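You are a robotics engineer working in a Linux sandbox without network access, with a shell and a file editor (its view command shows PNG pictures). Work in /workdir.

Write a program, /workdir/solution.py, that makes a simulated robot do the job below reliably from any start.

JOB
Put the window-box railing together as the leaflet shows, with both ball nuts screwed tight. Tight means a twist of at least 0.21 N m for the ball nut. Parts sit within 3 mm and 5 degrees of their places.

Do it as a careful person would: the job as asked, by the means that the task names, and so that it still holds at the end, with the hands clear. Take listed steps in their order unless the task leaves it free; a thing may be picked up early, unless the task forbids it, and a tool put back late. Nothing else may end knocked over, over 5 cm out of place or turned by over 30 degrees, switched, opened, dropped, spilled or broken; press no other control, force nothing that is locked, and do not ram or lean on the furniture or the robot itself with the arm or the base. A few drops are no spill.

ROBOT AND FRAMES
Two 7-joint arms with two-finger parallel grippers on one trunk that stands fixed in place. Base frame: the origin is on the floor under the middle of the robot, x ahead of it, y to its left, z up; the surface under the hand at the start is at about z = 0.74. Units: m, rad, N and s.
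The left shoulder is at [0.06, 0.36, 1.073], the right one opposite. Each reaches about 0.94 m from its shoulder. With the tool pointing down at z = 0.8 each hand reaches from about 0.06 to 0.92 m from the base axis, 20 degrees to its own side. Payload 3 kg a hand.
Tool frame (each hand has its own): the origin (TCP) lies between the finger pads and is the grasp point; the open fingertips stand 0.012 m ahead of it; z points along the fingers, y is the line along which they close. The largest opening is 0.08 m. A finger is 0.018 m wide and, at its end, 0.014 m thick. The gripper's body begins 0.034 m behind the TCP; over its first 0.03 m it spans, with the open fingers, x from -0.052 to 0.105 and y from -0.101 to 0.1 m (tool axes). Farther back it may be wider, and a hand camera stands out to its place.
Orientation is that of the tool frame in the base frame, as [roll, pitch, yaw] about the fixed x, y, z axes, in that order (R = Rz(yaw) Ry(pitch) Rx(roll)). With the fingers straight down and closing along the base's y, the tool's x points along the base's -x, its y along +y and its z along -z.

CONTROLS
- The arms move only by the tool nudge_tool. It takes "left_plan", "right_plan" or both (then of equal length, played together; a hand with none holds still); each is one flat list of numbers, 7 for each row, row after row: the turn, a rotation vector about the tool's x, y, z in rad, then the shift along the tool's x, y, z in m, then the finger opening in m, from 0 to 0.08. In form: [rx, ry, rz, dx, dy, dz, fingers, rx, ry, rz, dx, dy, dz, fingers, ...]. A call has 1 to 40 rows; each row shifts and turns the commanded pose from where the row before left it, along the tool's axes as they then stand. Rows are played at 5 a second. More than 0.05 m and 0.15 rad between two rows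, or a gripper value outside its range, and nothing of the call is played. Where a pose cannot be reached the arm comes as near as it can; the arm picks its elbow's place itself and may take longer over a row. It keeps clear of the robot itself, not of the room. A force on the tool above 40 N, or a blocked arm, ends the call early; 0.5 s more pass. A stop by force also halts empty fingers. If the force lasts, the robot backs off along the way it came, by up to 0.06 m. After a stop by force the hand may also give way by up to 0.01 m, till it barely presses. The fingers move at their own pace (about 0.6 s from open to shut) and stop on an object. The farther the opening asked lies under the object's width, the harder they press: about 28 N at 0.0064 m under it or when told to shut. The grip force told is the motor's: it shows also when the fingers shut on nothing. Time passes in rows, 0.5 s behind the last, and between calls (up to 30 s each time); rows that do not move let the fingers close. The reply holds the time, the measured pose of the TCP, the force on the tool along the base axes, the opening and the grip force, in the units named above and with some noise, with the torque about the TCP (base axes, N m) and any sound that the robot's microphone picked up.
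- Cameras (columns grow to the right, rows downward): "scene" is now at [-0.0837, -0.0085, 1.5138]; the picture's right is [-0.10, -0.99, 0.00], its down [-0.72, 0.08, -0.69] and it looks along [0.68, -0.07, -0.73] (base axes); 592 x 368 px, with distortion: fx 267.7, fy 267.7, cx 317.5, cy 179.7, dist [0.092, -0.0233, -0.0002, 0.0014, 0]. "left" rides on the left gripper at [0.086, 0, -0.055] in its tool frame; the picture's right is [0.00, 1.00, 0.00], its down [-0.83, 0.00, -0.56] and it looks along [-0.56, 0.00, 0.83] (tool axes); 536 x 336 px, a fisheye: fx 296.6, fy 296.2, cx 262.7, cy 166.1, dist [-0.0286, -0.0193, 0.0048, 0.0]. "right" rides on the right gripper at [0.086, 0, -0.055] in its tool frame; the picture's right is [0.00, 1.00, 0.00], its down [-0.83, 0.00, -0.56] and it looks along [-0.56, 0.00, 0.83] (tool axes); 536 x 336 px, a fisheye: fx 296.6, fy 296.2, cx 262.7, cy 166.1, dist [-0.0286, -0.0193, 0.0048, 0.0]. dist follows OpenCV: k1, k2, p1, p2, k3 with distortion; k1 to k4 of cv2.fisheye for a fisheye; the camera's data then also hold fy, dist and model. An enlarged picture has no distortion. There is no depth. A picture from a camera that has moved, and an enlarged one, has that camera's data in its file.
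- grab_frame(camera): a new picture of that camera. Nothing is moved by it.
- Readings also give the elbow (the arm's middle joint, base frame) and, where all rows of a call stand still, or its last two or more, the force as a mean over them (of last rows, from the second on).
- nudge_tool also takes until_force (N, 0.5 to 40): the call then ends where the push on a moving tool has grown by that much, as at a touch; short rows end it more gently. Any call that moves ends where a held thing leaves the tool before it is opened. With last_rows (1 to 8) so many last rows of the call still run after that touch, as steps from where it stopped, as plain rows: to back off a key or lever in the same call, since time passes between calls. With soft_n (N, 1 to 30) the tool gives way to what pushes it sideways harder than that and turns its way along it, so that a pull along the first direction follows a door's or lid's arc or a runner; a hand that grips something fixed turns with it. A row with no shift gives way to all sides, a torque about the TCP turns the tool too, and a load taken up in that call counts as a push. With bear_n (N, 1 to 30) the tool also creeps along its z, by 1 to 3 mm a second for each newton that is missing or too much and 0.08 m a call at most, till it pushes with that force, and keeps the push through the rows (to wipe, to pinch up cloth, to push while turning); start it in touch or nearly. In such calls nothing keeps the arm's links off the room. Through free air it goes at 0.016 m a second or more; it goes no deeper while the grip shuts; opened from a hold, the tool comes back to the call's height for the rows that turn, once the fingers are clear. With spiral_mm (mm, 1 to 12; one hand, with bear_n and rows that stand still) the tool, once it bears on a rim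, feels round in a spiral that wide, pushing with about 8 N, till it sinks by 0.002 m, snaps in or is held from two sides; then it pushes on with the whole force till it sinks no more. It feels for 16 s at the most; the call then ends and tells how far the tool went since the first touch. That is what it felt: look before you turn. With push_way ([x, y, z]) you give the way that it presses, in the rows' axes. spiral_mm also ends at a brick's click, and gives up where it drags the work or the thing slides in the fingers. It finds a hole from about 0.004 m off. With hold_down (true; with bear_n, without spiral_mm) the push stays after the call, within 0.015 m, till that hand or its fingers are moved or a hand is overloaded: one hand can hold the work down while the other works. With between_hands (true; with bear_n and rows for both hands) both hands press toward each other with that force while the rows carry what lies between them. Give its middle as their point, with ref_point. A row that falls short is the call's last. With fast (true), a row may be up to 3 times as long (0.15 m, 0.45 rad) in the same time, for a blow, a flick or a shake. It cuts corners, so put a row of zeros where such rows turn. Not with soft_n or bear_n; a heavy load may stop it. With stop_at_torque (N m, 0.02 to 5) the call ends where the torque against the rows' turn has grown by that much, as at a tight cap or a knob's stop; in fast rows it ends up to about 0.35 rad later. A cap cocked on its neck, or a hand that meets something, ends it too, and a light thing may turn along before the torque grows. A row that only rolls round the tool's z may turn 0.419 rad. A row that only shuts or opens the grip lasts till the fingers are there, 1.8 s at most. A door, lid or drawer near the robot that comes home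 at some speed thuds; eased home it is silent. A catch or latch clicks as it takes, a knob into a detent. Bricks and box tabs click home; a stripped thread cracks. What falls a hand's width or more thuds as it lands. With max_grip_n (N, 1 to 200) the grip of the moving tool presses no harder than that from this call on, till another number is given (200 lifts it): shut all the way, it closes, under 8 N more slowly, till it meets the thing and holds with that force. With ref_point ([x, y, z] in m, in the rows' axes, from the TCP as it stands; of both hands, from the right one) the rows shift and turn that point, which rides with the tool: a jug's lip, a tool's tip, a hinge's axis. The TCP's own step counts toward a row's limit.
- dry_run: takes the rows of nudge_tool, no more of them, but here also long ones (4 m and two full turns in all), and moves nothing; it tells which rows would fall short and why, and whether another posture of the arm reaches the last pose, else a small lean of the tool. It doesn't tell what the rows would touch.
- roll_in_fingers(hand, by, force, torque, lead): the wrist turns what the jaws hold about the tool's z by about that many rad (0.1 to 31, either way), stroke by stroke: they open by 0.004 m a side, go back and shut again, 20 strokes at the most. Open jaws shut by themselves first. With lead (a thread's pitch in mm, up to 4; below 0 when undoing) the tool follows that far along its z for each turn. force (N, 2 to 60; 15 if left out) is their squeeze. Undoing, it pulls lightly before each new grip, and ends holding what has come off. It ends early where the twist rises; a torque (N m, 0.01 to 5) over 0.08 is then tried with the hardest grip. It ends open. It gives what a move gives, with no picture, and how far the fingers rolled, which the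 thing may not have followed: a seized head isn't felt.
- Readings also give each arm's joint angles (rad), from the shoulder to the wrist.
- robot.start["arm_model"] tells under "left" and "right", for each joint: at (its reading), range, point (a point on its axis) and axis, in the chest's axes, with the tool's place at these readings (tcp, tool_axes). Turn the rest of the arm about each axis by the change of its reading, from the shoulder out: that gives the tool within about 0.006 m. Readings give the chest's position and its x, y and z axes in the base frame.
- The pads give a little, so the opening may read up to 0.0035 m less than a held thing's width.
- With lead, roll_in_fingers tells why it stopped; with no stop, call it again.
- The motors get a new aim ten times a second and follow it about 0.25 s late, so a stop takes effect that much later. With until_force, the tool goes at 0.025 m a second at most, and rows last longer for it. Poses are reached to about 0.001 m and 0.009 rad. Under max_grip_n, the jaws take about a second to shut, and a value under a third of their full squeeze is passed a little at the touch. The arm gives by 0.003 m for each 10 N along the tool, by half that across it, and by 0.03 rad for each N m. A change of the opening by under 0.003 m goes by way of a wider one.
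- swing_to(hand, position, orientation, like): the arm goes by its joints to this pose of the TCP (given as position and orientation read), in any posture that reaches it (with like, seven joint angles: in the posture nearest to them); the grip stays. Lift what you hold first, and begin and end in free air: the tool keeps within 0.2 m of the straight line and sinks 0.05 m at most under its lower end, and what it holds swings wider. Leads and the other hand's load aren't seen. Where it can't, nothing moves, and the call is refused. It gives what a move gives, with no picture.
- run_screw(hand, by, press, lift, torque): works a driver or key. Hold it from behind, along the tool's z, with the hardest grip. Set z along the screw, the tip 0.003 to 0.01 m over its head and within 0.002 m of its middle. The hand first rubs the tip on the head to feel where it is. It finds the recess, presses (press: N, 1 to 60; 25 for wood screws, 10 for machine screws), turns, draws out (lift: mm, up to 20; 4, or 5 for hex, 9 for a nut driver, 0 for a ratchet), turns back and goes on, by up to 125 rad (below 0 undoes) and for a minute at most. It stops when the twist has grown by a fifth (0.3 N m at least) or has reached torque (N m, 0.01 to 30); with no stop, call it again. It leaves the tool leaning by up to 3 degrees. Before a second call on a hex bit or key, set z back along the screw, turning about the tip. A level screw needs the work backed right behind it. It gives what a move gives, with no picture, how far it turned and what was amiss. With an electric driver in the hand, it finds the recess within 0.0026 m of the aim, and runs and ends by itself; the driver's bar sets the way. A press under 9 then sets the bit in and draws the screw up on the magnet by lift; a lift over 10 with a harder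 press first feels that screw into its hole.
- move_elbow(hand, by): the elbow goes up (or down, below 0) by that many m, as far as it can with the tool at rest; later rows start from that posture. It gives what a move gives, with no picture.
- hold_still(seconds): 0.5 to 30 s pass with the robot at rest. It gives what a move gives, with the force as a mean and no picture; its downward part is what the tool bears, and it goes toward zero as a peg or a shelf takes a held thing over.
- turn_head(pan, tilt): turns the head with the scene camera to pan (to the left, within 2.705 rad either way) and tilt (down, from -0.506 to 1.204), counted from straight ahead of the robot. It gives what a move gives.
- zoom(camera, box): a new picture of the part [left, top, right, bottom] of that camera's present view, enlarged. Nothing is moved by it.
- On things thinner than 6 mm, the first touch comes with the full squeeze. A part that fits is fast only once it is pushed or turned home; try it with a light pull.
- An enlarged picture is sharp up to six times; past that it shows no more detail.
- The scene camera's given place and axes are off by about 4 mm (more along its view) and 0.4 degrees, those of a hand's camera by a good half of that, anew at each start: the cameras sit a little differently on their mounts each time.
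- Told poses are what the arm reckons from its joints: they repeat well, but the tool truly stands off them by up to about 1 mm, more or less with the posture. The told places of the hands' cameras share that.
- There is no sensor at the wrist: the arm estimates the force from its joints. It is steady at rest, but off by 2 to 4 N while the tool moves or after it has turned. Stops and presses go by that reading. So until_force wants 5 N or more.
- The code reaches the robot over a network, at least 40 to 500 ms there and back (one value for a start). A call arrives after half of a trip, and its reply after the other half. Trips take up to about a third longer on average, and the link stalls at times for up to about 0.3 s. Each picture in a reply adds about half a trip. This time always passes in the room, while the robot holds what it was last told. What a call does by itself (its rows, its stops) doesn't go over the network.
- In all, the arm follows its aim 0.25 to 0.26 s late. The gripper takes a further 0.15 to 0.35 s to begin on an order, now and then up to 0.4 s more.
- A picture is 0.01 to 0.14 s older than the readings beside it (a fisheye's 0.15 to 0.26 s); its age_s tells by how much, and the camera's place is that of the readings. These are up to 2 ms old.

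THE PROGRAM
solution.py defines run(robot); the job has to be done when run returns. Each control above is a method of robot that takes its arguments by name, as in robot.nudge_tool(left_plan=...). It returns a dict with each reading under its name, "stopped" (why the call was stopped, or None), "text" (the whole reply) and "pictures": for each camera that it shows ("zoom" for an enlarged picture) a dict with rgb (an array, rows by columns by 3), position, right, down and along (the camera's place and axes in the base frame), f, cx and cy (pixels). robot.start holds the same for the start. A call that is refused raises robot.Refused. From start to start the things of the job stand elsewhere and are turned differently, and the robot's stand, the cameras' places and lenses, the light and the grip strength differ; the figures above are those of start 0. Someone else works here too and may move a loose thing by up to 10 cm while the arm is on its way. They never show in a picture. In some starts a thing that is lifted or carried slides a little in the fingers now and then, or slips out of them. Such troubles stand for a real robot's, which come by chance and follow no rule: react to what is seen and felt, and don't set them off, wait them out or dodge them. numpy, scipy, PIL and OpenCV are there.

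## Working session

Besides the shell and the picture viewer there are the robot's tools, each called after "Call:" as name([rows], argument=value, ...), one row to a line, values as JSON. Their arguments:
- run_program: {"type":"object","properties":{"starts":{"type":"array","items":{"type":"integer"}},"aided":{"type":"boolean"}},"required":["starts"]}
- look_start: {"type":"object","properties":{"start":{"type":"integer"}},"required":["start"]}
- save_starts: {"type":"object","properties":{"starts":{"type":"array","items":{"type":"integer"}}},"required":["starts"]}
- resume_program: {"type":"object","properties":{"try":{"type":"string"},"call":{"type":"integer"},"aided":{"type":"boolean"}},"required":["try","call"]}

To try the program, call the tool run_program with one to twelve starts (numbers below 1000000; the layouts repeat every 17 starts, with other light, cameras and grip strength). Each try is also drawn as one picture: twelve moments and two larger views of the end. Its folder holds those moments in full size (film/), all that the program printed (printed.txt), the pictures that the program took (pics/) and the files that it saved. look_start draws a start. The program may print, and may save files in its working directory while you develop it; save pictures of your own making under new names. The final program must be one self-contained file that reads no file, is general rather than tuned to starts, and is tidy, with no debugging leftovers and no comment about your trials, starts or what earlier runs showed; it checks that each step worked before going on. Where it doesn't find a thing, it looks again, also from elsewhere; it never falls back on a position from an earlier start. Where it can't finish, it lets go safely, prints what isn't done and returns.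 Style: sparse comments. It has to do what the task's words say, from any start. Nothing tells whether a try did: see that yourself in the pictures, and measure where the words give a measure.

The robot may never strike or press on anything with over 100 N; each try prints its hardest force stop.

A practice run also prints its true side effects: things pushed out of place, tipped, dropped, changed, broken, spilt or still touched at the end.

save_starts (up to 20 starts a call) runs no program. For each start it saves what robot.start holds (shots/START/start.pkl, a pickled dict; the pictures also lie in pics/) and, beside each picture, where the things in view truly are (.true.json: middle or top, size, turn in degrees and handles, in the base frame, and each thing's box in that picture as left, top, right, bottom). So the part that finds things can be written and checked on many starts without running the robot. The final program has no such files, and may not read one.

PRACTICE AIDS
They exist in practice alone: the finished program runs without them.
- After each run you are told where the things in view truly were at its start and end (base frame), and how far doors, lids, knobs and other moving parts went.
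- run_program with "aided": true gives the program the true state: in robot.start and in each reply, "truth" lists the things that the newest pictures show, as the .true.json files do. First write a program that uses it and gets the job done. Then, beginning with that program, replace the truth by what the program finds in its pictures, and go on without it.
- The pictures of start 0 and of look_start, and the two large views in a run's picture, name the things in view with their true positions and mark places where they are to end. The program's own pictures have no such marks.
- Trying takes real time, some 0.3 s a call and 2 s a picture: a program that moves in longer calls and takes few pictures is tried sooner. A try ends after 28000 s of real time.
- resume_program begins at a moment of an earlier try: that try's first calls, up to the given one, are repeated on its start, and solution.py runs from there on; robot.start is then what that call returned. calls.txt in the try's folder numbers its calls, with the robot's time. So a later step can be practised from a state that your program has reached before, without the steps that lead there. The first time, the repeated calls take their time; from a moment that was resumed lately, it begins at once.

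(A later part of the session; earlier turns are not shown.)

```bash
cd /workdir && cat src/f_job.py dbg.py mk.py
```

```text
# ---------------------------------------------------------------- the job

SURVEY = {'right': [(-0.1, -0.22), (-0.1, -0.46), (0.11, -0.46), (0.13, -0.2), (0.15, -0.03)],
          'left': [(-0.1, 0.05), (-0.1, 0.42), (0.11, 0.36), (0.15, 0.08)]}


class Job:
    def __init__(self, robot):
        self.robot = robot
        self.arms = [Arm(robot, 'right'), Arm(robot, 'left')]
        self.base = self.rack = self.leaflet = self.table = self.bare = None
        self.loose, self.fitted = [], {}

    # ---- what is where

    def things(self, but=()):
        everything = [self.base, self.rack, self.leaflet, *self.loose, *self.fitted.values()]
        return [thing for thing in everything if thing is not None and thing not in but]

    def place(self, kind, y, level='seat'):
        return self.base.pose @ frame((0, y, getattr(KIT[kind], level)))

    def missing(self):
        have = [thing.kind for thing in self.things()]
        return {kind: len(KIT[kind].places) - have.count(kind) for kind in KIT if len(KIT[kind].places) > have.count(kind)}

    def prepare(self, views, but=()):
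        prepare(views, table_grid(self.base.pose[:2, 3] if self.base else (0.62, 0), (0.21, 0.5)), self.things(but))
        return views

    def scene_views(self, pan, tilt):
        self.robot.turn_head(pan=pan, tilt=tilt)
        self.robot.hold_still(seconds=0.5)
        lens = self.robot.start['pictures']['scene']
        boxes = [np.array([left, -0.4, left + 0.9, 0.4]) * lens['f'] + [lens['cx'], lens['cy']] * 2 for left in (-0.7, -0.2)]
        return self.prepare([View(self.robot.zoom(camera='scene', box=[int(v) for v in box])['pictures']['zoom'])
                             for box in boxes])

    def find_work(self):
        """Finds the base and the leaflet with the head's camera."""
        for pan, tilt in ((0, 0.72), (-0.2, 0.62), (0.2, 0.85), (0.45, 0.7), (-0.45, 0.75)):
            views = self.scene_views(pan, tilt)
            if self.base is None:
                self.base = next((base for score, base in find(views, 'base', 3) if score > 0.5), None)
            pose, support = max((find_leaflet(view) for view in views), key=lambda found: found[1])
            if self.leaflet is None and support > 0.35:
                self.leaflet = Thing('leaflet', pose)
            if self.base and self.leaflet:
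                return
        if self.base is None:
            raise Trouble('the base is not in sight')

    def survey_view(self, arm, spot, distance=0.45):
        for lean in (-0.3, -0.15, 0, 0.15, 0.3):
            T = arm.eye_pose((*spot[:2], TABLE), distance, 0, lean)
            T = shifted(T, Z * max(0, 1.07 - T[2, 3]))
            if arm.solve(T) is not None:
                self.travel(arm, T)
                return [arm.look((*spot[:2], TABLE), 0.2)]
        return []

    def get_bearings(self, arm):
        """Looks over the arm's side of the table, and at the base from all round to calibrate the hand's camera."""
        arm.opening = OPEN
        views = sum((self.survey_view(arm, apply(self.base.pose, (*spot, 0))) for spot in SURVEY[arm.name]), [])
        base, _ = settle([v for v in views if v.shows(self.base) > 0.3], 'base', self.base.pose, 0.021, 0.003, (-0.02, 0, 0.02))
        y, close = arm.side * POSTS[1], []
        post = [(0, y, STUD_TOP), (0, y, 0.02), (0, 0.65 * y, TUBE_TOP)]
        for yaw, lean in ((0, 0.35), (1.2, 0), (0, 0), (-1.2, 0), (-2.4, 0)):
            T = hand_pose(apply(base, (0, y, 0.3)), yaw * arm.side, lean)
            if arm.solve(T) is not None:
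                self.travel(arm, T)
                close.append(arm.look(apply(base, post), 0.015))
        arm.mount, base, support = calibrate(close + views, base)
        if support < 0.5:
            raise Trouble('the base cannot be measured')
        self.base.pose = base
        return views

    def find_pickets(self, views):
        for x in SLOTS:
            picket = Thing('picket', self.rack.pose @ frame((x, 0, SLOT_FLOOR)))
            if all(norm(picket.middle - other.middle) > 0.02 for other in self.loose):
                showing = [v for v in self.prepare(views) if v.shows(picket) > 0.4]
                if showing:
                    pose = search(showing, picket.shape, [picket.pose], 0.009, 0.0015)
                    picket.pose, support = refine(showing, picket.shape, pose, (0.002, 0.002, 0, 0.01, 0.01, 0))
                    if support > 0.5:
                        self.loose.append(picket)

    def take_stock(self, views):
        """Adds what the pictures show of the things that are missing."""
        if self.rack is None:
            self.rack = next((rack for score, rack in find(self.prepare(views), 'rack', 2, self.table) if score > 0.3), None)
        if self.rack and 'picket' in self.missing():
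            self.find_pickets(views)
        for kinds in (['rail'], ['post collar', 'ball nut', 'picket collar', 'finial']):
            self.prepare(views)
            found = sum((find(views, kind, count + 3, self.table) for kind, count in self.missing().items() if kind in kinds), [])
            for score, thing in sorted(found, key=lambda f: -f[0]):
                alone = box_gap(apply(inv(thing.pose), cloud(self.things())), thing.shape.bounds * 0.7) > 0
                if score > 0.45 and thing.kind in self.missing() and alone:
                    self.loose.append(thing)

    def survey(self):
        for arm in self.arms:
            self.park(arm)
        self.find_work()
        views = sum((self.get_bearings(arm) for arm in self.arms), [])
        self.table = table_cells(layer(self.prepare(views), 'table', 0), self.base.pose[:2, 3])
        self.take_stock(views)
        self.bare = layer(self.prepare(views), 'table', 0) * self.table

    def look_round(self, near):
        """Looks for missing parts, first where they were seen last."""
        spots = [(arm, apply(self.base.pose, (*spot, 0))) for arm in self.arms for spot in SURVEY[arm.name]]
        spots += [(arm, spot + (0.05, -0.07 * arm.side, 0)) for arm, spot in spots]
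        nearest = min(self.arms, key=lambda arm: norm(arm.points[0] - near) + 0.15 * arm.parked)
        views = []
        for arm, spot in [(nearest, near)] + sorted(spots, key=lambda s: norm(s[1] - near)):
            if not self.missing():
                return
            views = views[-2:] + self.survey_view(arm, spot, 0.38)
            if views:
                self.take_stock(views)

    # ---- getting about

    def park(self, arm):
        if not arm.parked:
            self.fly(arm, hand_pose((0.3, arm.side * 0.62, 1.15), arm.side * 0.6))
            arm.parked = True

    def travel(self, arm, T):
        for other in self.arms:
            if other is not arm:
                self.park(other)
        arm.parked = False
        self.fly(arm, T)

    def fly(self, arm, T):
        """Rises as far as needed, swings over and comes down to T."""
        q = arm.solve(T)
        if q is None:
            raise Trouble('a place is out of reach')
        things = self.things([arm.held])
        dots = cloud(things) if things else np.zeros((0, 3))
        boxes = hand_boxes(max(arm.width, arm.opening), None if arm.held is None else apply(arm.grip, arm.held.shape.dots))
        for height in (0, 1.0, 1.04, 1.08, 1.13, 1.18, 1.23, 1.28):
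            start = way_up(arm, arm.pose, arm.joints, height, boxes, dots)
            end = way_up(arm, T, q, height, boxes, dots)
            if start and end and path_gap(arm, [start[1], end[1]], boxes, dots, 0.025) >= 0.025:
                if start[0] is not arm.pose:
                    arm.go(start[0])
                try:
                    arm.swing(*end)
                except self.robot.Refused:
                    continue
                if end[0] is not T:
                    arm.go(T)
                return
        raise Trouble('there is no free way for the arm')

    # ---- picking and placing

    def take(self, move):
        arm, part, kit = move.arm, move.part, KIT[move.part.kind]
        self.travel(arm, overlook(move.source @ move.grasp))
        arm.opening = move.opening
        view, = self.prepare([arm.look(part.corners, 0.02)], [part])
        if part.kind == 'picket':
            seen, support = refine([view], part.shape, part.pose, (0.001, 0.001, 0, 0.01, 0.01, 0.02), 0.004)
        else:
            turns = (0,) if part.kind == 'ball nut' else (-0.02, 0, 0.02) if part.kind == 'rail' else np.arange(-0.8, 0.79, 0.16)
            seen, support = settle([view], part.kind, part.pose, 0.006, 0.001, turns)
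            if part.kind == 'ball nut':
                seen = frame(seen[:3, 3], part.pose[:3, :3])
        if support < 0.45:
            raise Trouble(f'a {part.kind} is not where it was', part)
        part.pose, seen = seen, seen @ inv(part.pose) @ move.source
        T = seen @ move.grasp
        arm.home_in(T @ frame(-Z * 0.05), within=0.003)
        arm.move(T, step=0.02, until_force=8)
        if norm(arm.pose[:3, 3] - T[:3, 3]) > 0.004:
            arm.move(overlook(T))
            raise Trouble(f'the fingers met something at a {part.kind}', part)
        if norm(arm.pose[:3, 3] - T[:3, 3]) > 0.001:
            arm.move(T, until_force=8)
        arm.set_fingers(0)
        if not kit.width - 0.004 < arm.width < move.opening - 0.006:
            arm.set_fingers(move.opening)
            arm.move(overlook(T))
            raise Trouble(f'the grasp missed a {part.kind}', part)
        grasp = frame(apply(inv(seen), arm.pose[:3, 3]) * (0, 1, 1), move.grasp[:3, :3])
        arm.held, arm.grip = part, inv(grasp)
        arm.go(shifted(arm.pose, Z * lift_for(part.kind)), step=0.015)

    def sight(self, arm, y):
        """Measures the part in the hand and, in the same picture, its place; gives the place's pose at the entry."""
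        part, kit = arm.held, KIT[arm.held.kind]
        part.pose = arm.pose @ arm.grip
        entry = self.place(part.kind, y, 'entry')
        target = self.fitted['picket', y] if part.kind in ('picket collar', 'finial') else self.base
        points = np.vstack([part.corners, apply(entry, bar(0.02, -0.045 * (part.kind != 'picket'), 0))])
        view = arm.look(points, 0.004)
        self.prepare([view], [part])
        spread = (0.0006, 0.001, 0.001, 0.02, 0.004, 0.004)
        part.pose, support = refine([view], part.shape, view.tool @ arm.grip, spread, 0.003, Z * kit.grip)
        arm.grip = inv(view.tool) @ part.pose
        self.prepare([view], [target])
        if target is self.base:
            about = np.array([0, y, kit.entry])
            pose, support = refine([view], target.shape, target.pose, (0.002, 0.002, 0, 0, 0, 0.002), 0.003, about)
        else:
            about = Z * PICKET_LENGTH
            pose, support = refine([view], target.shape, target.pose, (0.0005, 0.0005, 0, 0.012, 0.012, 0.02), 0.003)
        if support < 0.4:
            raise Trouble('the place for a part cannot be made out')
        return frame(apply(pose, about), entry[:3, :3])

    def insert(self, move, y):
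        arm, kit = move.arm, KIT[move.part.kind]
        turn = frame(rot=(inv(self.base.pose) @ move.goal)[:3, :3])
        depth = kit.entry - kit.release
        for attempt in range(4):
            aside = -0.055 * X * (move.part.kind == 'rail')
            above = shifted(self.place(move.part.kind, y, 'entry'), Z * 0.025 + aside) @ turn @ inv(arm.grip)
            arm.go(above) if attempt else self.travel(arm, above)
            entry = self.sight(arm, y) @ turn
            foot = arm.grip[:3, 3]
            arm.home_in(shifted(entry, Z * 0.004) @ inv(arm.grip), foot)
            over = 0.003 if kit.release == kit.seat else 0
            for step, force in ((0.005, 10), (0.002, 14)):
                arm.move(shifted(entry, -Z * (depth + over)) @ inv(arm.grip), step=step, until_force=force)
                sunk = entry[2, 3] - apply(arm.pose, foot)[2]
                if sunk > depth - 0.002 or move.part.kind == 'ball nut':
                    return
            if move.part.kind in ('rail', 'finial') and sunk > 0.01:
                return
            arm.go(shifted(arm.pose, Z * (sunk + 0.025)), step=0.01)
        raise Trouble(f'a {move.part.kind} does not go on')

    def lower(self, arm):
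        """Swings the hand, with a light grip, out from over the bar, and slides the collar down beside it."""
        part, grasp, start = arm.held, inv(arm.grip), arm.pose @ arm.grip
        arm.set_fingers(0, max_grip_n=5)
        arm.follow([shifted(start, -Z * 0.008 * min(t, 1)) @ slanted(grasp, t)
                    for t in (*np.linspace(0.04, 1.04, 26), 1.02, 1)])
        arm.grip = inv(slanted(grasp))
        boxes, dots = hand_boxes(arm.width + 0.011), cloud(self.things([part]))
        for drop in np.arange(0, MOST_DROP + 0.001, 0.005):
            T = shifted(start, Z * (TABLE + TUBE_TOP + drop - start[2, 3])) @ slanted(grasp)
            q = arm.solve(T, arm.joints)
            if q is not None and gap(arm, q, boxes, dots) > 0.005:
                break
        arm.move(T, step=0.01, until_force=12, max_grip_n=10)

    def let_go(self, arm):
        part = arm.held
        part.pose, arm.held = arm.pose @ arm.grip, None
        arm.set_fingers(arm.width + 0.011, max_grip_n=200)
        arm.move(arm.pose @ frame(-Z * 0.055))

    def set_down(self, move):
        arm = move.arm
        self.travel(arm, shifted(move.goal, Z * 0.04) @ inv(arm.grip))
        arm.move(shifted(move.goal, -Z * 0.003) @ inv(arm.grip), step=0.005, until_force=7)
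        skew = wrap(yaw_of(move.part.pose) - yaw_of(move.source), 2 * np.pi / KIT[move.part.kind].turns)
        self.let_go(arm)
        move.part.pose = move.goal @ frame(rot=Z * skew)

    def screw(self, arm):
        part, arm.held = arm.held, None
        for _ in range(6):
            reply = arm.call('roll_in_fingers', hand=arm.name, by=31, force=20, torque=0.3, lead=1.25)
            if 'twist' in reply['text'] or _ == 2:
                break
        arm.held = part

    def check(self, move, y):
        """Looks whether the part sits at its place."""
        arm, part = move.arm, move.part
        seat = self.place(part.kind, y)
        part.pose = seat
        self.loose.remove(part)
        self.fitted[part.kind, y] = part
        view, = self.prepare([arm.look(part.corners, 0.01)], [part])
        if part.kind == 'picket':
            part.pose, support = refine([view], part.shape, seat, (0.0005, 0.0005, 0, 0.01, 0.01, 0.02), 0.003)
        else:
            seen, support = refine([view], part.shape, seat, (0.001, 0.001, 0.003, 0, 0, 0.05), 0.003)

    def free_spots(self, part):
        """Poses on the bare table with room for the part and the fingers, the handiest first."""
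        dots, spots = cloud(self.things([part]))[::3], []
        low, high = part.shape.bounds[0, :, :2] + [[-0.015], [0.015]]
        floor = np.mgrid[low[0]:high[0]:0.004, low[1]:high[1]:0.004, 0:1].reshape(3, -1).T
        yaws = (0, np.pi / 2, 0.8, -0.8) if part.kind == 'rail' else (0,)
        for x, y, yaw in itertools.product(np.arange(-0.22, 0.2, 0.025), np.arange(-0.5, 0.7, 0.035), yaws):
            T = self.base.pose @ upright(x, y, yaw, 0)
            cells = ((apply(T, floor)[:, :2] - CORNER) / CELL).astype(int)
            if (cells >= 0).all() and (cells < CELLS).all() and self.bare[tuple(cells.T)].mean() > 0.9:
                room = box_gap(apply(inv(T), dots), part.shape.bounds)
                crowd = sum(max(0, 0.12 - norm((other.middle - T[:3, 3])[:2])) for other in self.loose if other is not part)
                if room > 0.025 and norm(T[:3, 3] - part.pose[:3, 3]) > 0.03:
                    spots.append((np.hypot(x + 0.17, 0.4 * y) + 3 * max(0, 0.05 - room) + 2 * crowd, T))
        return [T for _, T in sorted(spots, key=lambda spot: spot[0])]

    def railing_before(self, kind):
        """The things that stay put, with the railing as it will stand when the kind's turn comes."""
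        kinds = list(KIT)[:list(KIT).index(kind)]
        return ([thing for thing in self.things() if thing.kind not in KIT]
                + [Thing(other, self.place(other, y)) for other in kinds for y in KIT[other].places])

    def fitting(self, part, y, dots, limit=np.inf):
        kit = KIT[part.kind]
        leans = [0] if part.kind in ('ball nut', 'rail') else LEANS
        return best_move(self.arms, part, self.place(part.kind, y, 'release'), kit.entry - kit.release + 0.025, dots, leans, limit)

    def relay(self, part, y, away=None):
        """Carries the part to a spot from which it can go to its place y; tells whether there was a way."""
        dots, later = cloud(self.things([part])), cloud(self.railing_before(part.kind))
        moves = ways_to_pick(self.arms, part, dots)
        for spot in self.free_spots(part)[:60] if moves else ():
            if away is None or norm(spot[:3, 3] - away) > 0.14:
                for move in moves:
                    cost, goal = best_put(move.arm, part.kind, spot, 0.04, move.grasp, dots)
                    if cost < 0.8 and self.fitting(Thing(part.kind, spot), y, later, 1.5):
                        self.take(move)
                        self.set_down(move._replace(goal=goal))
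                        return True
        return False

    def make_reachable(self, parts, y):
        """Moves one of the parts, or else a neighbour that may be in the hand's way."""
        if any(self.relay(part, y) for part in parts):
            return True
        pairs = [(norm((other.middle - part.middle)[:2]), other, part) for part in parts for other in self.loose
                 if other not in parts and other.kind != 'picket']
        return any(self.relay(other, KIT[other.kind].places[0], part.middle)
                   for distance, other, part in sorted(pairs, key=lambda pair: pair[0]) if distance < 0.13)

    def fit_one(self, kind, y):
        parts, move = [part for part in self.loose if part.kind == kind], None
        for part in parts:
            move = self.fitting(part, y, cloud(self.things([part])), move.cost if move else np.inf) or move
        if move is None:
            if not self.make_reachable(parts, y):
                raise Trouble(f'no {kind} can be reached')
            return
        self.take(move)
        self.insert(move, y)
        if kind == 'ball nut':
            self.screw(move.arm)
        elif 'collar' in kind:
            self.lower(move.arm)
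        self.let_go(move.arm)
        self.check(move, y)

    def shut_in(self, part):
        """Whether the railing will be in the way of picking the part up when its turn comes."""
        dots = cloud(self.railing_before(part.kind))
        return not any(best_pick(arm, part, grasp_for(part.kind, lean), dots)[0] < 0.7
                       for lean in (LEANS[:5] if part.kind not in ('rail', 'ball nut') else [0]) for arm in self.arms)

    def clear_the_way(self):
        """Moves forward what could not be picked up any more once the pickets stand."""
        for _ in range(12):
            parts = [part for part in self.loose if part.kind not in ('post collar', 'picket') and self.shut_in(part)]
            if not (any(self.relay(part, KIT[part.kind].places[0]) for part in parts)
                    or any(self.make_reachable([part], KIT[part.kind].places[0]) for part in parts)):
                return

    def recover(self, trouble):
        if trouble.part is None:
            raise trouble
        self.loose.remove(trouble.part)
        for arm in self.arms:
            if arm.width < 0.01:
                arm.set_fingers(0.04, max_grip_n=200)
        self.look_round(trouble.near)

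    def assemble(self):
        self.survey()
        for kind in KIT:
            if kind == 'picket':
                self.clear_the_way()
            for y in KIT[kind].places:
                while (kind, y) not in self.fitted:
                    try:
                        self.fit_one(kind, y)
                    except Trouble as trouble:
                        self.recover(trouble)
        for arm in self.arms:
            self.park(arm)


def run(robot):
    Job(robot).assemble()

# ======== development only
import pickle as _pk, time as _tm, base64 as _b64, traceback as _tb, zlib as _zl
np.set_printoptions(suppress=True, linewidth=200)
_log = open('log.txt', 'w'); _S = dict(n=0, calls=0, t=0, views=[], truth=None)
def LOG(*a): print(*a, file=_log, flush=True)
def _p(T): return np.round(np.r_[T[:3, 3] * 1000, rotvec(T) * 1000], 1).tolist()
class _Robot:
    def __init__(s, r): s._r = r; s.start = r.start; s.Refused = r.Refused
    def __getattr__(s, name):
        f = getattr(s._r, name)
        def g(**k):
            _S['calls'] += 1
            try: rep = f(**k)
            except s.Refused as e: LOG(f"  #{_S['calls']} {name} REFUSED {e}"); raise
            if rep.get('truth'): _S['truth'] = rep['truth']
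            if name in ('zoom', 'hold_still', 'turn_head'): return rep
            h = k.get('hand') or ('left' if 'left_plan' in k else 'right'); _S['t'] = rep['time_s']
            skip = ('time_s', 'left_', 'right_', 'chest', 'head pan', 'left joints', 'right joints')
            extra = [l for l in rep['text'].split('\n') if not l.startswith(skip)]
            rows = len(k.get(h + '_plan', [])) // 7; opts = {a: b for a, b in k.items() if not a.endswith('_plan') and a not in ('hand', 'position', 'orientation', 'like')}
            LOG(f"  #{_S['calls']} {rep['time_s']} {name[:5]} {h[0]} {rows or ''} {opts or ''} p{rep[h + '_position']} w{rep[h + '_width']} F{rep[h + '_wrist_force']} M{rep[h + '_wrist_torque']} q{np.round(rep[h + '_joint angles'], 1)[2:].tolist()}", extra or '')
            if rep['stopped']: LOG('     STOPPED', rep['stopped'])
            return rep
        return g
def _flush():
    for v in _S['views']:
        if v.dirty:
            im = (255 * (v.rgb / 255.) ** 0.7).astype(np.uint8)
            for uv in v.drawn:
                for u in uv: cv2.circle(im, tuple((u * 16).astype(int).tolist()), 10, (255, 0, 0), -1, cv2.LINE_AA, 4)
            cv2.imwrite(v.name + '.jpg', im[..., ::-1]); v.dirty = False
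    _S['views'] = _S['views'][-30:]
_look = Arm.look
def _dbg_look(self, points, margin=0.01):
    _flush(); v = _look(self, points, margin); _S['n'] += 1
    if _S['truth']:
        c = np.mean(np.atleast_2d(points), axis=0); tt = _S['truth']; tt = tt['things'] if isinstance(tt, dict) else tt
        if 'survey' not in __import__('sys')._getframe(1).f_code.co_name: LOG('     truth', [(t['name'], t['centre'], t['yaw'], t['tilt']) for t in tt if norm((np.array(t['centre']) - c)[:2]) < 0.03 and (t['name'] != 'picket' or len(tt) < 4 or 1)])
    import sys; v.name = f"v{_S['n']:03d}_{sys._getframe(1).f_code.co_name}"; v.drawn = []; v.dirty = True; _S['views'].append(v)
    _pk.dump(dict(png=cv2.imencode('.png', v.rgb)[1], f=v.f, cx=v.centre[0] + 0.5, cy=v.centre[1] + 0.5, position=v.told[:3, 3], right=v.told[:3, 0], down=v.told[:3, 1], along=v.told[:3, 2],
                  tool=v.tool, pose=self.pose, mount=self.mount, width=self.width, hand=self.name, q=self.joints, grip=self.grip, held=self.held and self.held.kind,
                  things=[(t.kind, t.pose) for t in _S['job'].things()], truth=_S['truth']), open(v.name + '.pkl', 'wb'))
    return v
Arm.look = _dbg_look
_refine = refine
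def refine(views, shape, T, spread=(0.005, 0.005, 0.0005, 0, 0, 0.1), reach=0.002, about=(0, 0, 0)):
    U, s = _refine(views, shape, T, spread, reach, about)
    if len(views) == 1 and hasattr(views[0], 'name') and 'survey' not in views[0].name:
        v = views[0]; kind = [k for k in SHAPES if SHAPES[k] is shape]
        v.drawn.append(v.lines(shape, U, 5 / v.scale(apply(U, shape.corners)))[1]); v.dirty = True
        LOG(f'     fit {v.name} {kind} d{_p(frame(-np.array(about)) @ inv(T) @ U @ frame(about))} s {s:.2f}')
    return U, s
def _trace(name):
    f = getattr(Job, name)
    def g(self, *a, **k):
        if name in ('fit_one', 'clear_the_way'): _state(self)
        d = [x if not isinstance(x, Move) else f'{x.part.kind} {x.arm.name} at {np.round(x.source[:3, 3], 3)} cost {x.cost:.2f} lean {np.arcsin(np.clip(x.grasp[1, 2], -1, 1)):.2f} yaw {np.degrees(yaw_of(x.source)) + 90:.0f}' + (f'>{np.degrees(yaw_of(x.goal)) + 90:.0f} to {np.round(x.goal[:3, 3], 3)}' if x.goal is not None else '') for x in a if isinstance(x, (Move, str, float))]
        LOG(name, *(d if name not in ('insert', 'check') else '')); t = _tm.process_time()
        try: r = f(self, *a, **k)
        except Trouble as e:
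            if name in ('fit_one', 'clear_the_way', 'survey'): LOG('TROUBLE', e); print(f"#{_S['calls']} trouble:", e)
            raise
        if name in ('survey', 'look_round'):
            LOG('  mounts', [_p(a.mount) for a in self.arms]); LOG('  missing', self.missing())
            for th in self.things() if name == 'survey' else self.loose[-1:]: LOG('  ', th.kind, np.round(th.pose[:3, 3], 4), round(np.degrees(yaw_of(th.pose))))
        return r
    setattr(Job, name, g)
for _n in ('survey', 'look_round', 'take', 'insert', 'check', 'set_down', 'fit_one', 'clear_the_way', 'screw', 'lower', 'recover'):
    if hasattr(Job, _n): _trace(_n)
def _state(job):
    arms = [{k: v for k, v in a.__dict__.items() if k not in ('robot', 'held')} for a in job.arms]
    for a in arms: a['lens'] = {k: (np.zeros(v.shape, np.uint8) if k == 'rgb' else v) for k, v in a['lens'].items()}
    th = lambda t: t and (t.kind, t.pose)
    rest = {k: v for k, v in job.__dict__.items() if k not in ('robot', 'arms', 'base', 'rack', 'leaflet', 'loose', 'fitted', 'bare', 'survey')}
    st = dict(arms=arms, base=th(job.base), rack=th(job.rack), leaflet=th(job.leaflet), loose=[th(t) for t in job.loose], fitted={k: th(t) for k, t in job.fitted.items()}, bare=job.bare > 0.5, calls=_S['calls'], n=_S['n'], rest=rest)
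    open(f"s{_S['calls']:04d}.state", 'wb').write(_zl.compress(_pk.dumps(st))); LOG(f"STATE {_S['calls']}")
def _restore(robot, blob):
    st = _pk.loads(_zl.decompress(blob)); job = Job.__new__(Job); job.robot = robot; job.arms = []; job.__dict__.update(st['rest'])
    for d in st['arms']:
        a = Arm.__new__(Arm); a.__dict__.update(d); a.robot = robot; a.held = None; job.arms.append(a)
    th = lambda t: t and Thing(*t)
    job.base, job.rack, job.leaflet = th(st['base']), th(st['rack']), th(st['leaflet']); job.loose = [th(t) for t in st['loose']]
    job.fitted = {k: th(t) for k, t in st['fitted'].items()}; job.bare = st['bare'] * 1.0; _S['calls'], _S['n'] = st['calls'], st['n']
    job.survey = lambda: None
    return job
_init = Job.__init__
def _dbg_init(self, robot):
    if RESUME: self.__dict__.update(_restore(robot, _b64.b64decode(RESUME)).__dict__)
    else: _init(self, robot)
    _S['job'] = self
Job.__init__ = _dbg_init
_run = run
RESUME = None
def run(robot):
    t = _tm.time()
    try: _run(_Robot(robot))
    except Exception: LOG(_tb.format_exc()); print(_tb.format_exc()[-260:])
    _flush(); print(f"calls {_S['calls']} pictures {_S['n']} sim {_S['t']} real {_tm.time() - t:.0f} cpu {_tm.process_time():.0f}")
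import sys, glob, base64
s = ''.join(open(f).read() for f in sorted(glob.glob('/workdir/src/*.py')))
if 'final' not in sys.argv:
    s += open('/workdir/dbg.py').read()
    for a in sys.argv[1:]:
        s += f"\nRESUME = {base64.b64encode(open(a, 'rb').read())!r}\n" if a.endswith('.state') else open(a).read()
open('/workdir/solution.py', 'w').write(s); compile(s, 'solution.py', 'exec')
```

```bash
cd /workdir && cat off.py off2.py drops.py t11.py t6.py mz.py; ls runs | head -80; nproc; free -g
```

```text
import pickle, glob, json, sys, time, os
from PIL import Image
for _f in sorted(glob.glob('/workdir/src/*.py')): exec(compile(open(_f).read(), _f, 'exec'))
class Fake:
    def __init__(s, n): s.start = pickle.load(open(f'/workdir/shots/{n % 17}/start.pkl', 'rb'))
def loadv(f, mount=None):
    z = pickle.load(open(f, 'rb'))
    if 'png' in z: z['rgb'] = cv2.imdecode(z['png'], 1)
    v = View(z, z.get('mount') if mount is None else mount); v.z = z; v.name = os.path.basename(f)[:-4]
    if 'tool' in z: v.tool = z['tool']; v.hand = v.blockers = [(finger_shape(z['width']), v.tool)]
    return v
def draw(views, items, out, cols=3, size=536, gam=0.7):
    ims = []
    for k, v in enumerate(views):
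        im = (255 * (v.rgb / 255.) ** gam).astype(np.uint8)
        for shape, T in (items(k) if callable(items) else items):
            P, uv, n = v.lines(shape, T, 4 * max(1, 536 / size) / v.scale(apply(T, shape.corners)))
            for u in uv: cv2.circle(im, tuple((u * 16).astype(int)), 8, (255, 0, 0), -1, cv2.LINE_AA, 4)
        c = np.zeros((size, size, 3), np.uint8); s = size / max(im.shape[:2]); im = cv2.resize(im, None, fx=s, fy=s, interpolation=cv2.INTER_AREA); c[:im.shape[0], :im.shape[1]] = im[:size, :size]
        cv2.putText(c, getattr(v, 'name', ''), (4, 14), 0, 0.45, (255, 255, 0), 1); ims.append(c)
    while len(ims) % cols: ims.append(ims[0] * 0)
    Image.fromarray(np.vstack([np.hstack(ims[i:i + cols]) for i in range(0, len(ims), cols)])).save(out)
def truth(n):
    T = {}
    for c in ('scene', 'left', 'right'):
        for t in json.load(open(f'/workdir/shots/{n % 17}/pics/000_{c}.true.json'))['things']: T[(t['name'], tuple(t['centre']))] = t
    return list(T.values())
from off import *
import zlib
np.set_printoptions(suppress=True, linewidth=200)
def restore(path):
    st = pickle.loads(zlib.decompress(open(path, 'rb').read())); job = Job.__new__(Job); job.robot = None; job.arms = []; job.__dict__.update(st['rest'])
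    for d in st['arms']:
        a = Arm.__new__(Arm); a.__dict__.update(d); a.robot = None; a.held = None; job.arms.append(a)
    th = lambda t: t and Thing(*t)
    job.base, job.rack, job.leaflet = th(st['base']), th(st['rack']), th(st['leaflet']); job.loose = [th(t) for t in st['loose']]
    job.fitted = {k: th(t) for k, t in st['fitted'].items()}; job.bare = st['bare'] * 1.0
    return job
exec(open('/workdir/off2.py').read())
def drops():
    out = []
    for n in (0, 1, 5, 6, 7, 8, 9, 10, 11, 12, 13, 14):
        R = f'/workdir/runs/019_start{n}/'; fs = sorted(glob.glob(R + 'v*.pkl'))
        dr = [l for l in open(R + 'log.txt') if l.startswith('DROPPED')]
        takes = [i for i, f in enumerate(fs) if 'take' in f and i + 1 < len(fs) and 'survey' in fs[i + 1]]
        for l, i in zip(dr, takes):
            kind = [k for k in KIT if l.startswith('DROPPED ' + k + ' 0')][0]; near = np.array(l.split('[')[1].strip(']\n').split(), float)
            out.append((n, kind, near, [f for f in fs[i + 1:i + 4] if 'survey' in f]))
    return out
if __name__ == '__main__':
    for kinds, name in ((['picket'], 'a'), (['ball nut', 'post collar', 'picket collar', 'finial'], 'b')):
        ims = []
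        for n, kind, near, fs in sorted(drops(), key=lambda d: d[1]):
            if kind in kinds:
                v = loadv(fs[0]); im = (255 * (v.rgb / 255.) ** 0.7).astype(np.uint8)
                if kind != 'picket':
                    c = v.project(np.r_[near[:2], TABLE]).astype(int); im = cv2.copyMakeBorder(im, 200, 200, 200, 200, 0)[c[1] + 80:c[1] + 320, c[0] + 80:c[0] + 320]
                s = 300 if kind == 'picket' else 190; im = cv2.resize(im, (s, s), interpolation=cv2.INTER_AREA); cv2.putText(im, f'{n} {kind}', (4, 14), 0, 0.45, (255, 0, 0), 1); ims.append(im)
        cols = 4 if name == 'a' else 8
        while len(ims) % cols: ims.append(ims[0] * 0)
        Image.fromarray(np.vstack([np.hstack(ims[i:i + cols]) for i in range(0, len(ims), cols)])).save(f'pics/{name}.png')
from drops import *
kinds = sys.argv[1:]
for n, kind, near, fs in drops():
    if kind.replace(' ', '_') not in kinds: continue
    V = [loadv(f) for f in fs]; known = [Thing(k, p) for k, p in V[0].z['things']]; base = known[0]
    prepare(V, table_grid(base.pose[:2, 3], (0.21, 0.5)), known)
    area = np.zeros(CELLS, bool); area[int((base.pose[0, 3] - 0.24 - 0.2) / CELL):, int((base.pose[1, 3] - 0.6 + 0.85) / CELL):int((base.pose[1, 3] + 0.6 + 0.85) / CELL)] = True
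    t = time.time(); out = []
    for tilt in ((0,) if kind != 'picket' else ()) + KIT[kind].falls:
        out += [(round(s, 2), round(np.degrees(th.tilt)), th.middle.round(3).tolist()) + ((th.pose[:3, 2].round(2).tolist(),) if kind == 'picket' else ()) for s, th in find(V, kind, 2, area, tilt)]
    tr = {tuple(t_['centre']): t_['tilt'] for v in V for t_ in v.z['truth'] if t_['name'] == {'picket collar': 'small collar'}.get(kind, kind) and all(norm(np.array(t_['centre']) - k.middle) > 0.008 for k in known)}
    print(n, kind, f'{time.time() - t:.1f}s', *[' '.join(map(str, o)) + ' |' for o in sorted(out, reverse=True)[:3]], 'TRUE', tr)
from off import *
np.set_printoptions(suppress=True, linewidth=200)
for R in sys.argv[1:]:
    R += '/'; n = int(R.split('start')[1][:-1]); t = time.time()
    job = Job(Fake(n)); S = [loadv(R + f'scene{i}.pkl') for i in range(2)]
    job.scene_views = lambda *a: job.prepare(S)
    job.find_work(); print(job.base.pose[:3, 3], time.time() - t)
    V = []
    for h in ('right', 'left'):
        U = [v for v in map(loadv, sorted(glob.glob(R + 'v*survey.pkl'))) if v.z['hand'] == h]
        C = [v for v in map(loadv, sorted(glob.glob(R + 'v*cal.pkl'))) if v.z['hand'] == h][1:]
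        base, _ = settle([v for v in U if v.shows(job.base) > 0.3], 'base', job.base.pose, 0.021, 0.003, (-0.02, 0, 0.02))
        M, job.base.pose, s = calibrate(C + U, base); print(np.round(np.r_[M[:3, 3], rotvec(M)] * 1000, 2), job.base.pose[:3, 3], s); V += U
    job.take_stock(V); print(job.missing(), time.time() - t)
    job.bare = layer(job.prepare(V), 'table', 0); cv2.imwrite(f'pics/bare{n}.png', (job.bare * 255).astype(np.uint8))
    for a in job.arms: a.parked = True
    def take(move): print('  take', move.part.kind, move.arm.name, np.round(move.source[:2, 3], 3), f'cost {move.cost:.2f} lean {np.arcsin(move.grasp[1, 2]):.2f} yaw {np.degrees(yaw_of(move.source)) + 90:.0f}', *((round(np.degrees(yaw_of(move.goal))) + 90, np.round(move.goal[:3, 3], 3)) if move.goal is not None else ()), round(time.time() - t))
    def set_down(move): move.part.pose = move.goal; print('    down', move.goal[:2, 3].round(3))
    def check(move, y): move.part.pose = job.place(move.part.kind, y); job.loose.remove(move.part); job.fitted[move.part.kind, y] = move.part
    job.take, job.set_down, job.check = take, set_down, check
    job.insert = job.screw = job.let_go = job.survey = job.park = lambda *a: None
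    job.assemble()
import sys, pickle, numpy as np, cv2, glob
from PIL import Image
def mont(files, out, cols=3, size=536, gam=0.7):
    ims=[]
    for f in files:
        im = pickle.load(open(f,'rb'))['rgb'] if f.endswith('pkl') else np.array(Image.open(f).convert('RGB'))
        im=(255*(im/255.)**gam).astype(np.uint8)
        s=size/max(im.shape[:2])
        if abs(s-1)>1e-3: im=cv2.resize(im,None,fx=s,fy=s,interpolation=cv2.INTER_AREA if s<1 else cv2.INTER_CUBIC)
        ims.append((f,im))
    H=max(i.shape[0] for f,i in ims); out_=[]
    for f,im in ims:
        c=np.zeros((H,size,3),np.uint8); c[:im.shape[0],:im.shape[1]]=im[:H,:size]
        cv2.putText(c,f.split('/')[-1][:-4],(4,14),0,0.5,(255,255,0),1); out_.append(c)
    while len(out_)%cols: out_.append(out_[0]*0)
    Image.fromarray(np.vstack([np.hstack(out_[i:i+cols]) for i in range(0,len(out_),cols)])).save(out)
if __name__=='__main__':
    mont(sys.argv[4:], sys.argv[1], int(sys.argv[2]), int(sys.argv[3]))
002_start1
003_start0
004_start0
005_start0
006_start0
006_start13
007_start0
007_start1
007_start7
008_start0
009_start4
010_start4
011_start4
012_start4
013_start4
014_start4
015_start4
016_start4
017_start2
017_start3
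018_start3
019_start0
019_start1
019_start10
019_start11
019_start12
019_start13
019_start14
019_start5
019_start6
019_start7
019_start8
019_start9
2
               total        used        free      shared  buff/cache   available
Mem:               3           0           3           0           0           3
Swap:              0           0           0
```

View /workdir/start0/pics/000_scene.png

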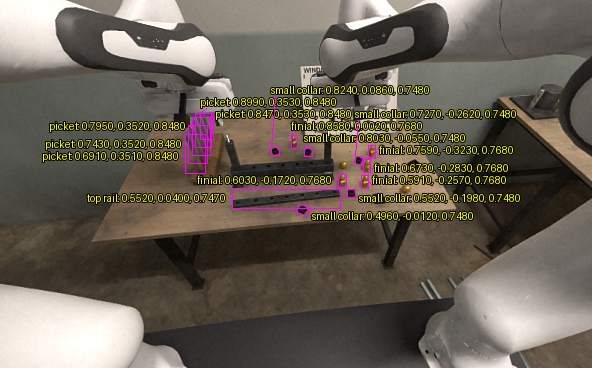

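```bash
cd /workdir && python3 t11.py ball_nut post_collar picket_collar 2>&1 | cut -c1-260; python3 drops.py
```

```text
0 ball nut 1.1s 0.46 0 [0.587, -0.273, 0.759] | 0.35 77 [0.59, -0.272, 0.756] | TRUE {}
0 picket collar 1.9s 0.95 180 [0.629, -0.212, 0.748] | 0.44 0 [0.628, -0.212, 0.748] | 0.37 90 [0.626, -0.215, 0.753] | TRUE {(0.628, -0.213, 0.748): 180}
1 ball nut 1.4s 0.64 0 [0.548, -0.263, 0.759] | 0.57 77 [0.551, -0.26, 0.756] | 0.45 0 [0.517, -0.369, 0.759] | TRUE {}
1 post collar 2.3s 0.88 180 [0.686, -0.373, 0.749] | 0.55 0 [0.685, -0.373, 0.749] | 0.27 90 [0.676, -0.375, 0.759] | TRUE {}
5 ball nut 1.1s 0.57 0 [0.808, -0.326, 0.759] | 0.49 77 [0.811, -0.325, 0.756] | TRUE {}
6 ball nut 1.5s 0.71 0 [0.504, -0.304, 0.759] | 0.62 77 [0.507, -0.302, 0.756] | 0.43 0 [0.575, -0.324, 0.759] | TRUE {}
6 post collar 2.2s 0.95 0 [0.531, -0.064, 0.749] | 0.54 180 [0.529, -0.062, 0.749] | 0.29 90 [0.52, -0.063, 0.759] | TRUE {}
7 ball nut 1.2s 0.89 0 [0.608, -0.399, 0.759] | 0.43 77 [0.609, -0.396, 0.756] | 0.36 0 [0.639, -0.429, 0.759] | TRUE {}
7 picket collar 1.7s 0.97 0 [0.627, -0.463, 0.748] | 0.95 0 [0.386, -0.31, 0.748] | 0.82 180 [0.623, -0.463, 0.748] | TRUE {(0.626, -0.464, 0.748): 0, (0.385, -0.311, 0.748): 0}
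8 ball nut 1.0s 0.57 77 [0.529, -0.339, 0.756] | 0.56 0 [0.526, -0.341, 0.759] | TRUE {}
8 post collar 2.2s 0.85 0 [0.608, -0.389, 0.749] | 0.39 180 [0.608, -0.388, 0.749] | 0.32 90 [0.598, -0.388, 0.759] | TRUE {}
9 ball nut 1.2s 0.63 77 [0.499, -0.393, 0.756] | 0.63 0 [0.496, -0.395, 0.759] | 0.3 0 [0.492, -0.308, 0.759] | TRUE {}
10 ball nut 1.2s 0.62 77 [0.599, -0.352, 0.756] | 0.62 0 [0.595, -0.354, 0.759] | 0.31 0 [0.582, -0.45, 0.759] | TRUE {}
10 post collar 1.9s 0.9 0 [0.521, -0.432, 0.749] | 0.33 180 [0.519, -0.432, 0.749] | 0.19 90 [0.511, -0.428, 0.759] | TRUE {}
11 ball nut 1.1s 0.64 77 [0.394, -0.174, 0.756] | 0.64 0 [0.392, -0.177, 0.759] | 0.45 77 [0.55, -0.283, 0.756] | TRUE {}
11 post collar 1.5s 0.88 0 [0.49, -0.126, 0.749] | 0.58 180 [0.49, -0.126, 0.749] | 0.36 90 [0.486, -0.134, 0.759] | TRUE {}
12 ball nut 1.0s 0.68 0 [0.674, -0.444, 0.759] | 0.57 77 [0.676, -0.442, 0.756] | 0.44 77 [0.563, -0.287, 0.756] | TRUE {}
12 picket collar 1.3s 0.93 180 [0.582, -0.026, 0.748] | 0.48 0 [0.584, -0.024, 0.748] | 0.35 90 [0.581, -0.026, 0.753] | TRUE {(0.581, -0.026, 0.748): 180}
13 ball nut 1.0s 0.57 77 [0.405, -0.244, 0.756] | 0.52 0 [0.401, -0.246, 0.759] | 0.38 0 [0.427, -0.297, 0.759] | TRUE {}
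13 picket collar 1.3s 0.84 0 [0.569, -0.304, 0.748] | 0.39 180 [0.568, -0.302, 0.748] | 0.39 90 [0.565, -0.305, 0.753] | TRUE {(0.569, -0.304, 0.748): 0}
14 ball nut 1.0s 0.65 77 [0.58, -0.269, 0.756] | 0.64 0 [0.577, -0.271, 0.759] | 0.3 77 [0.628, -0.318, 0.756] | TRUE {}
14 post collar 1.7s 0.61 0 [0.478, -0.318, 0.749] | 0.35 90 [0.468, -0.316, 0.759] | 0.28 180 [0.476, -0.317, 0.749] | TRUE {}
```

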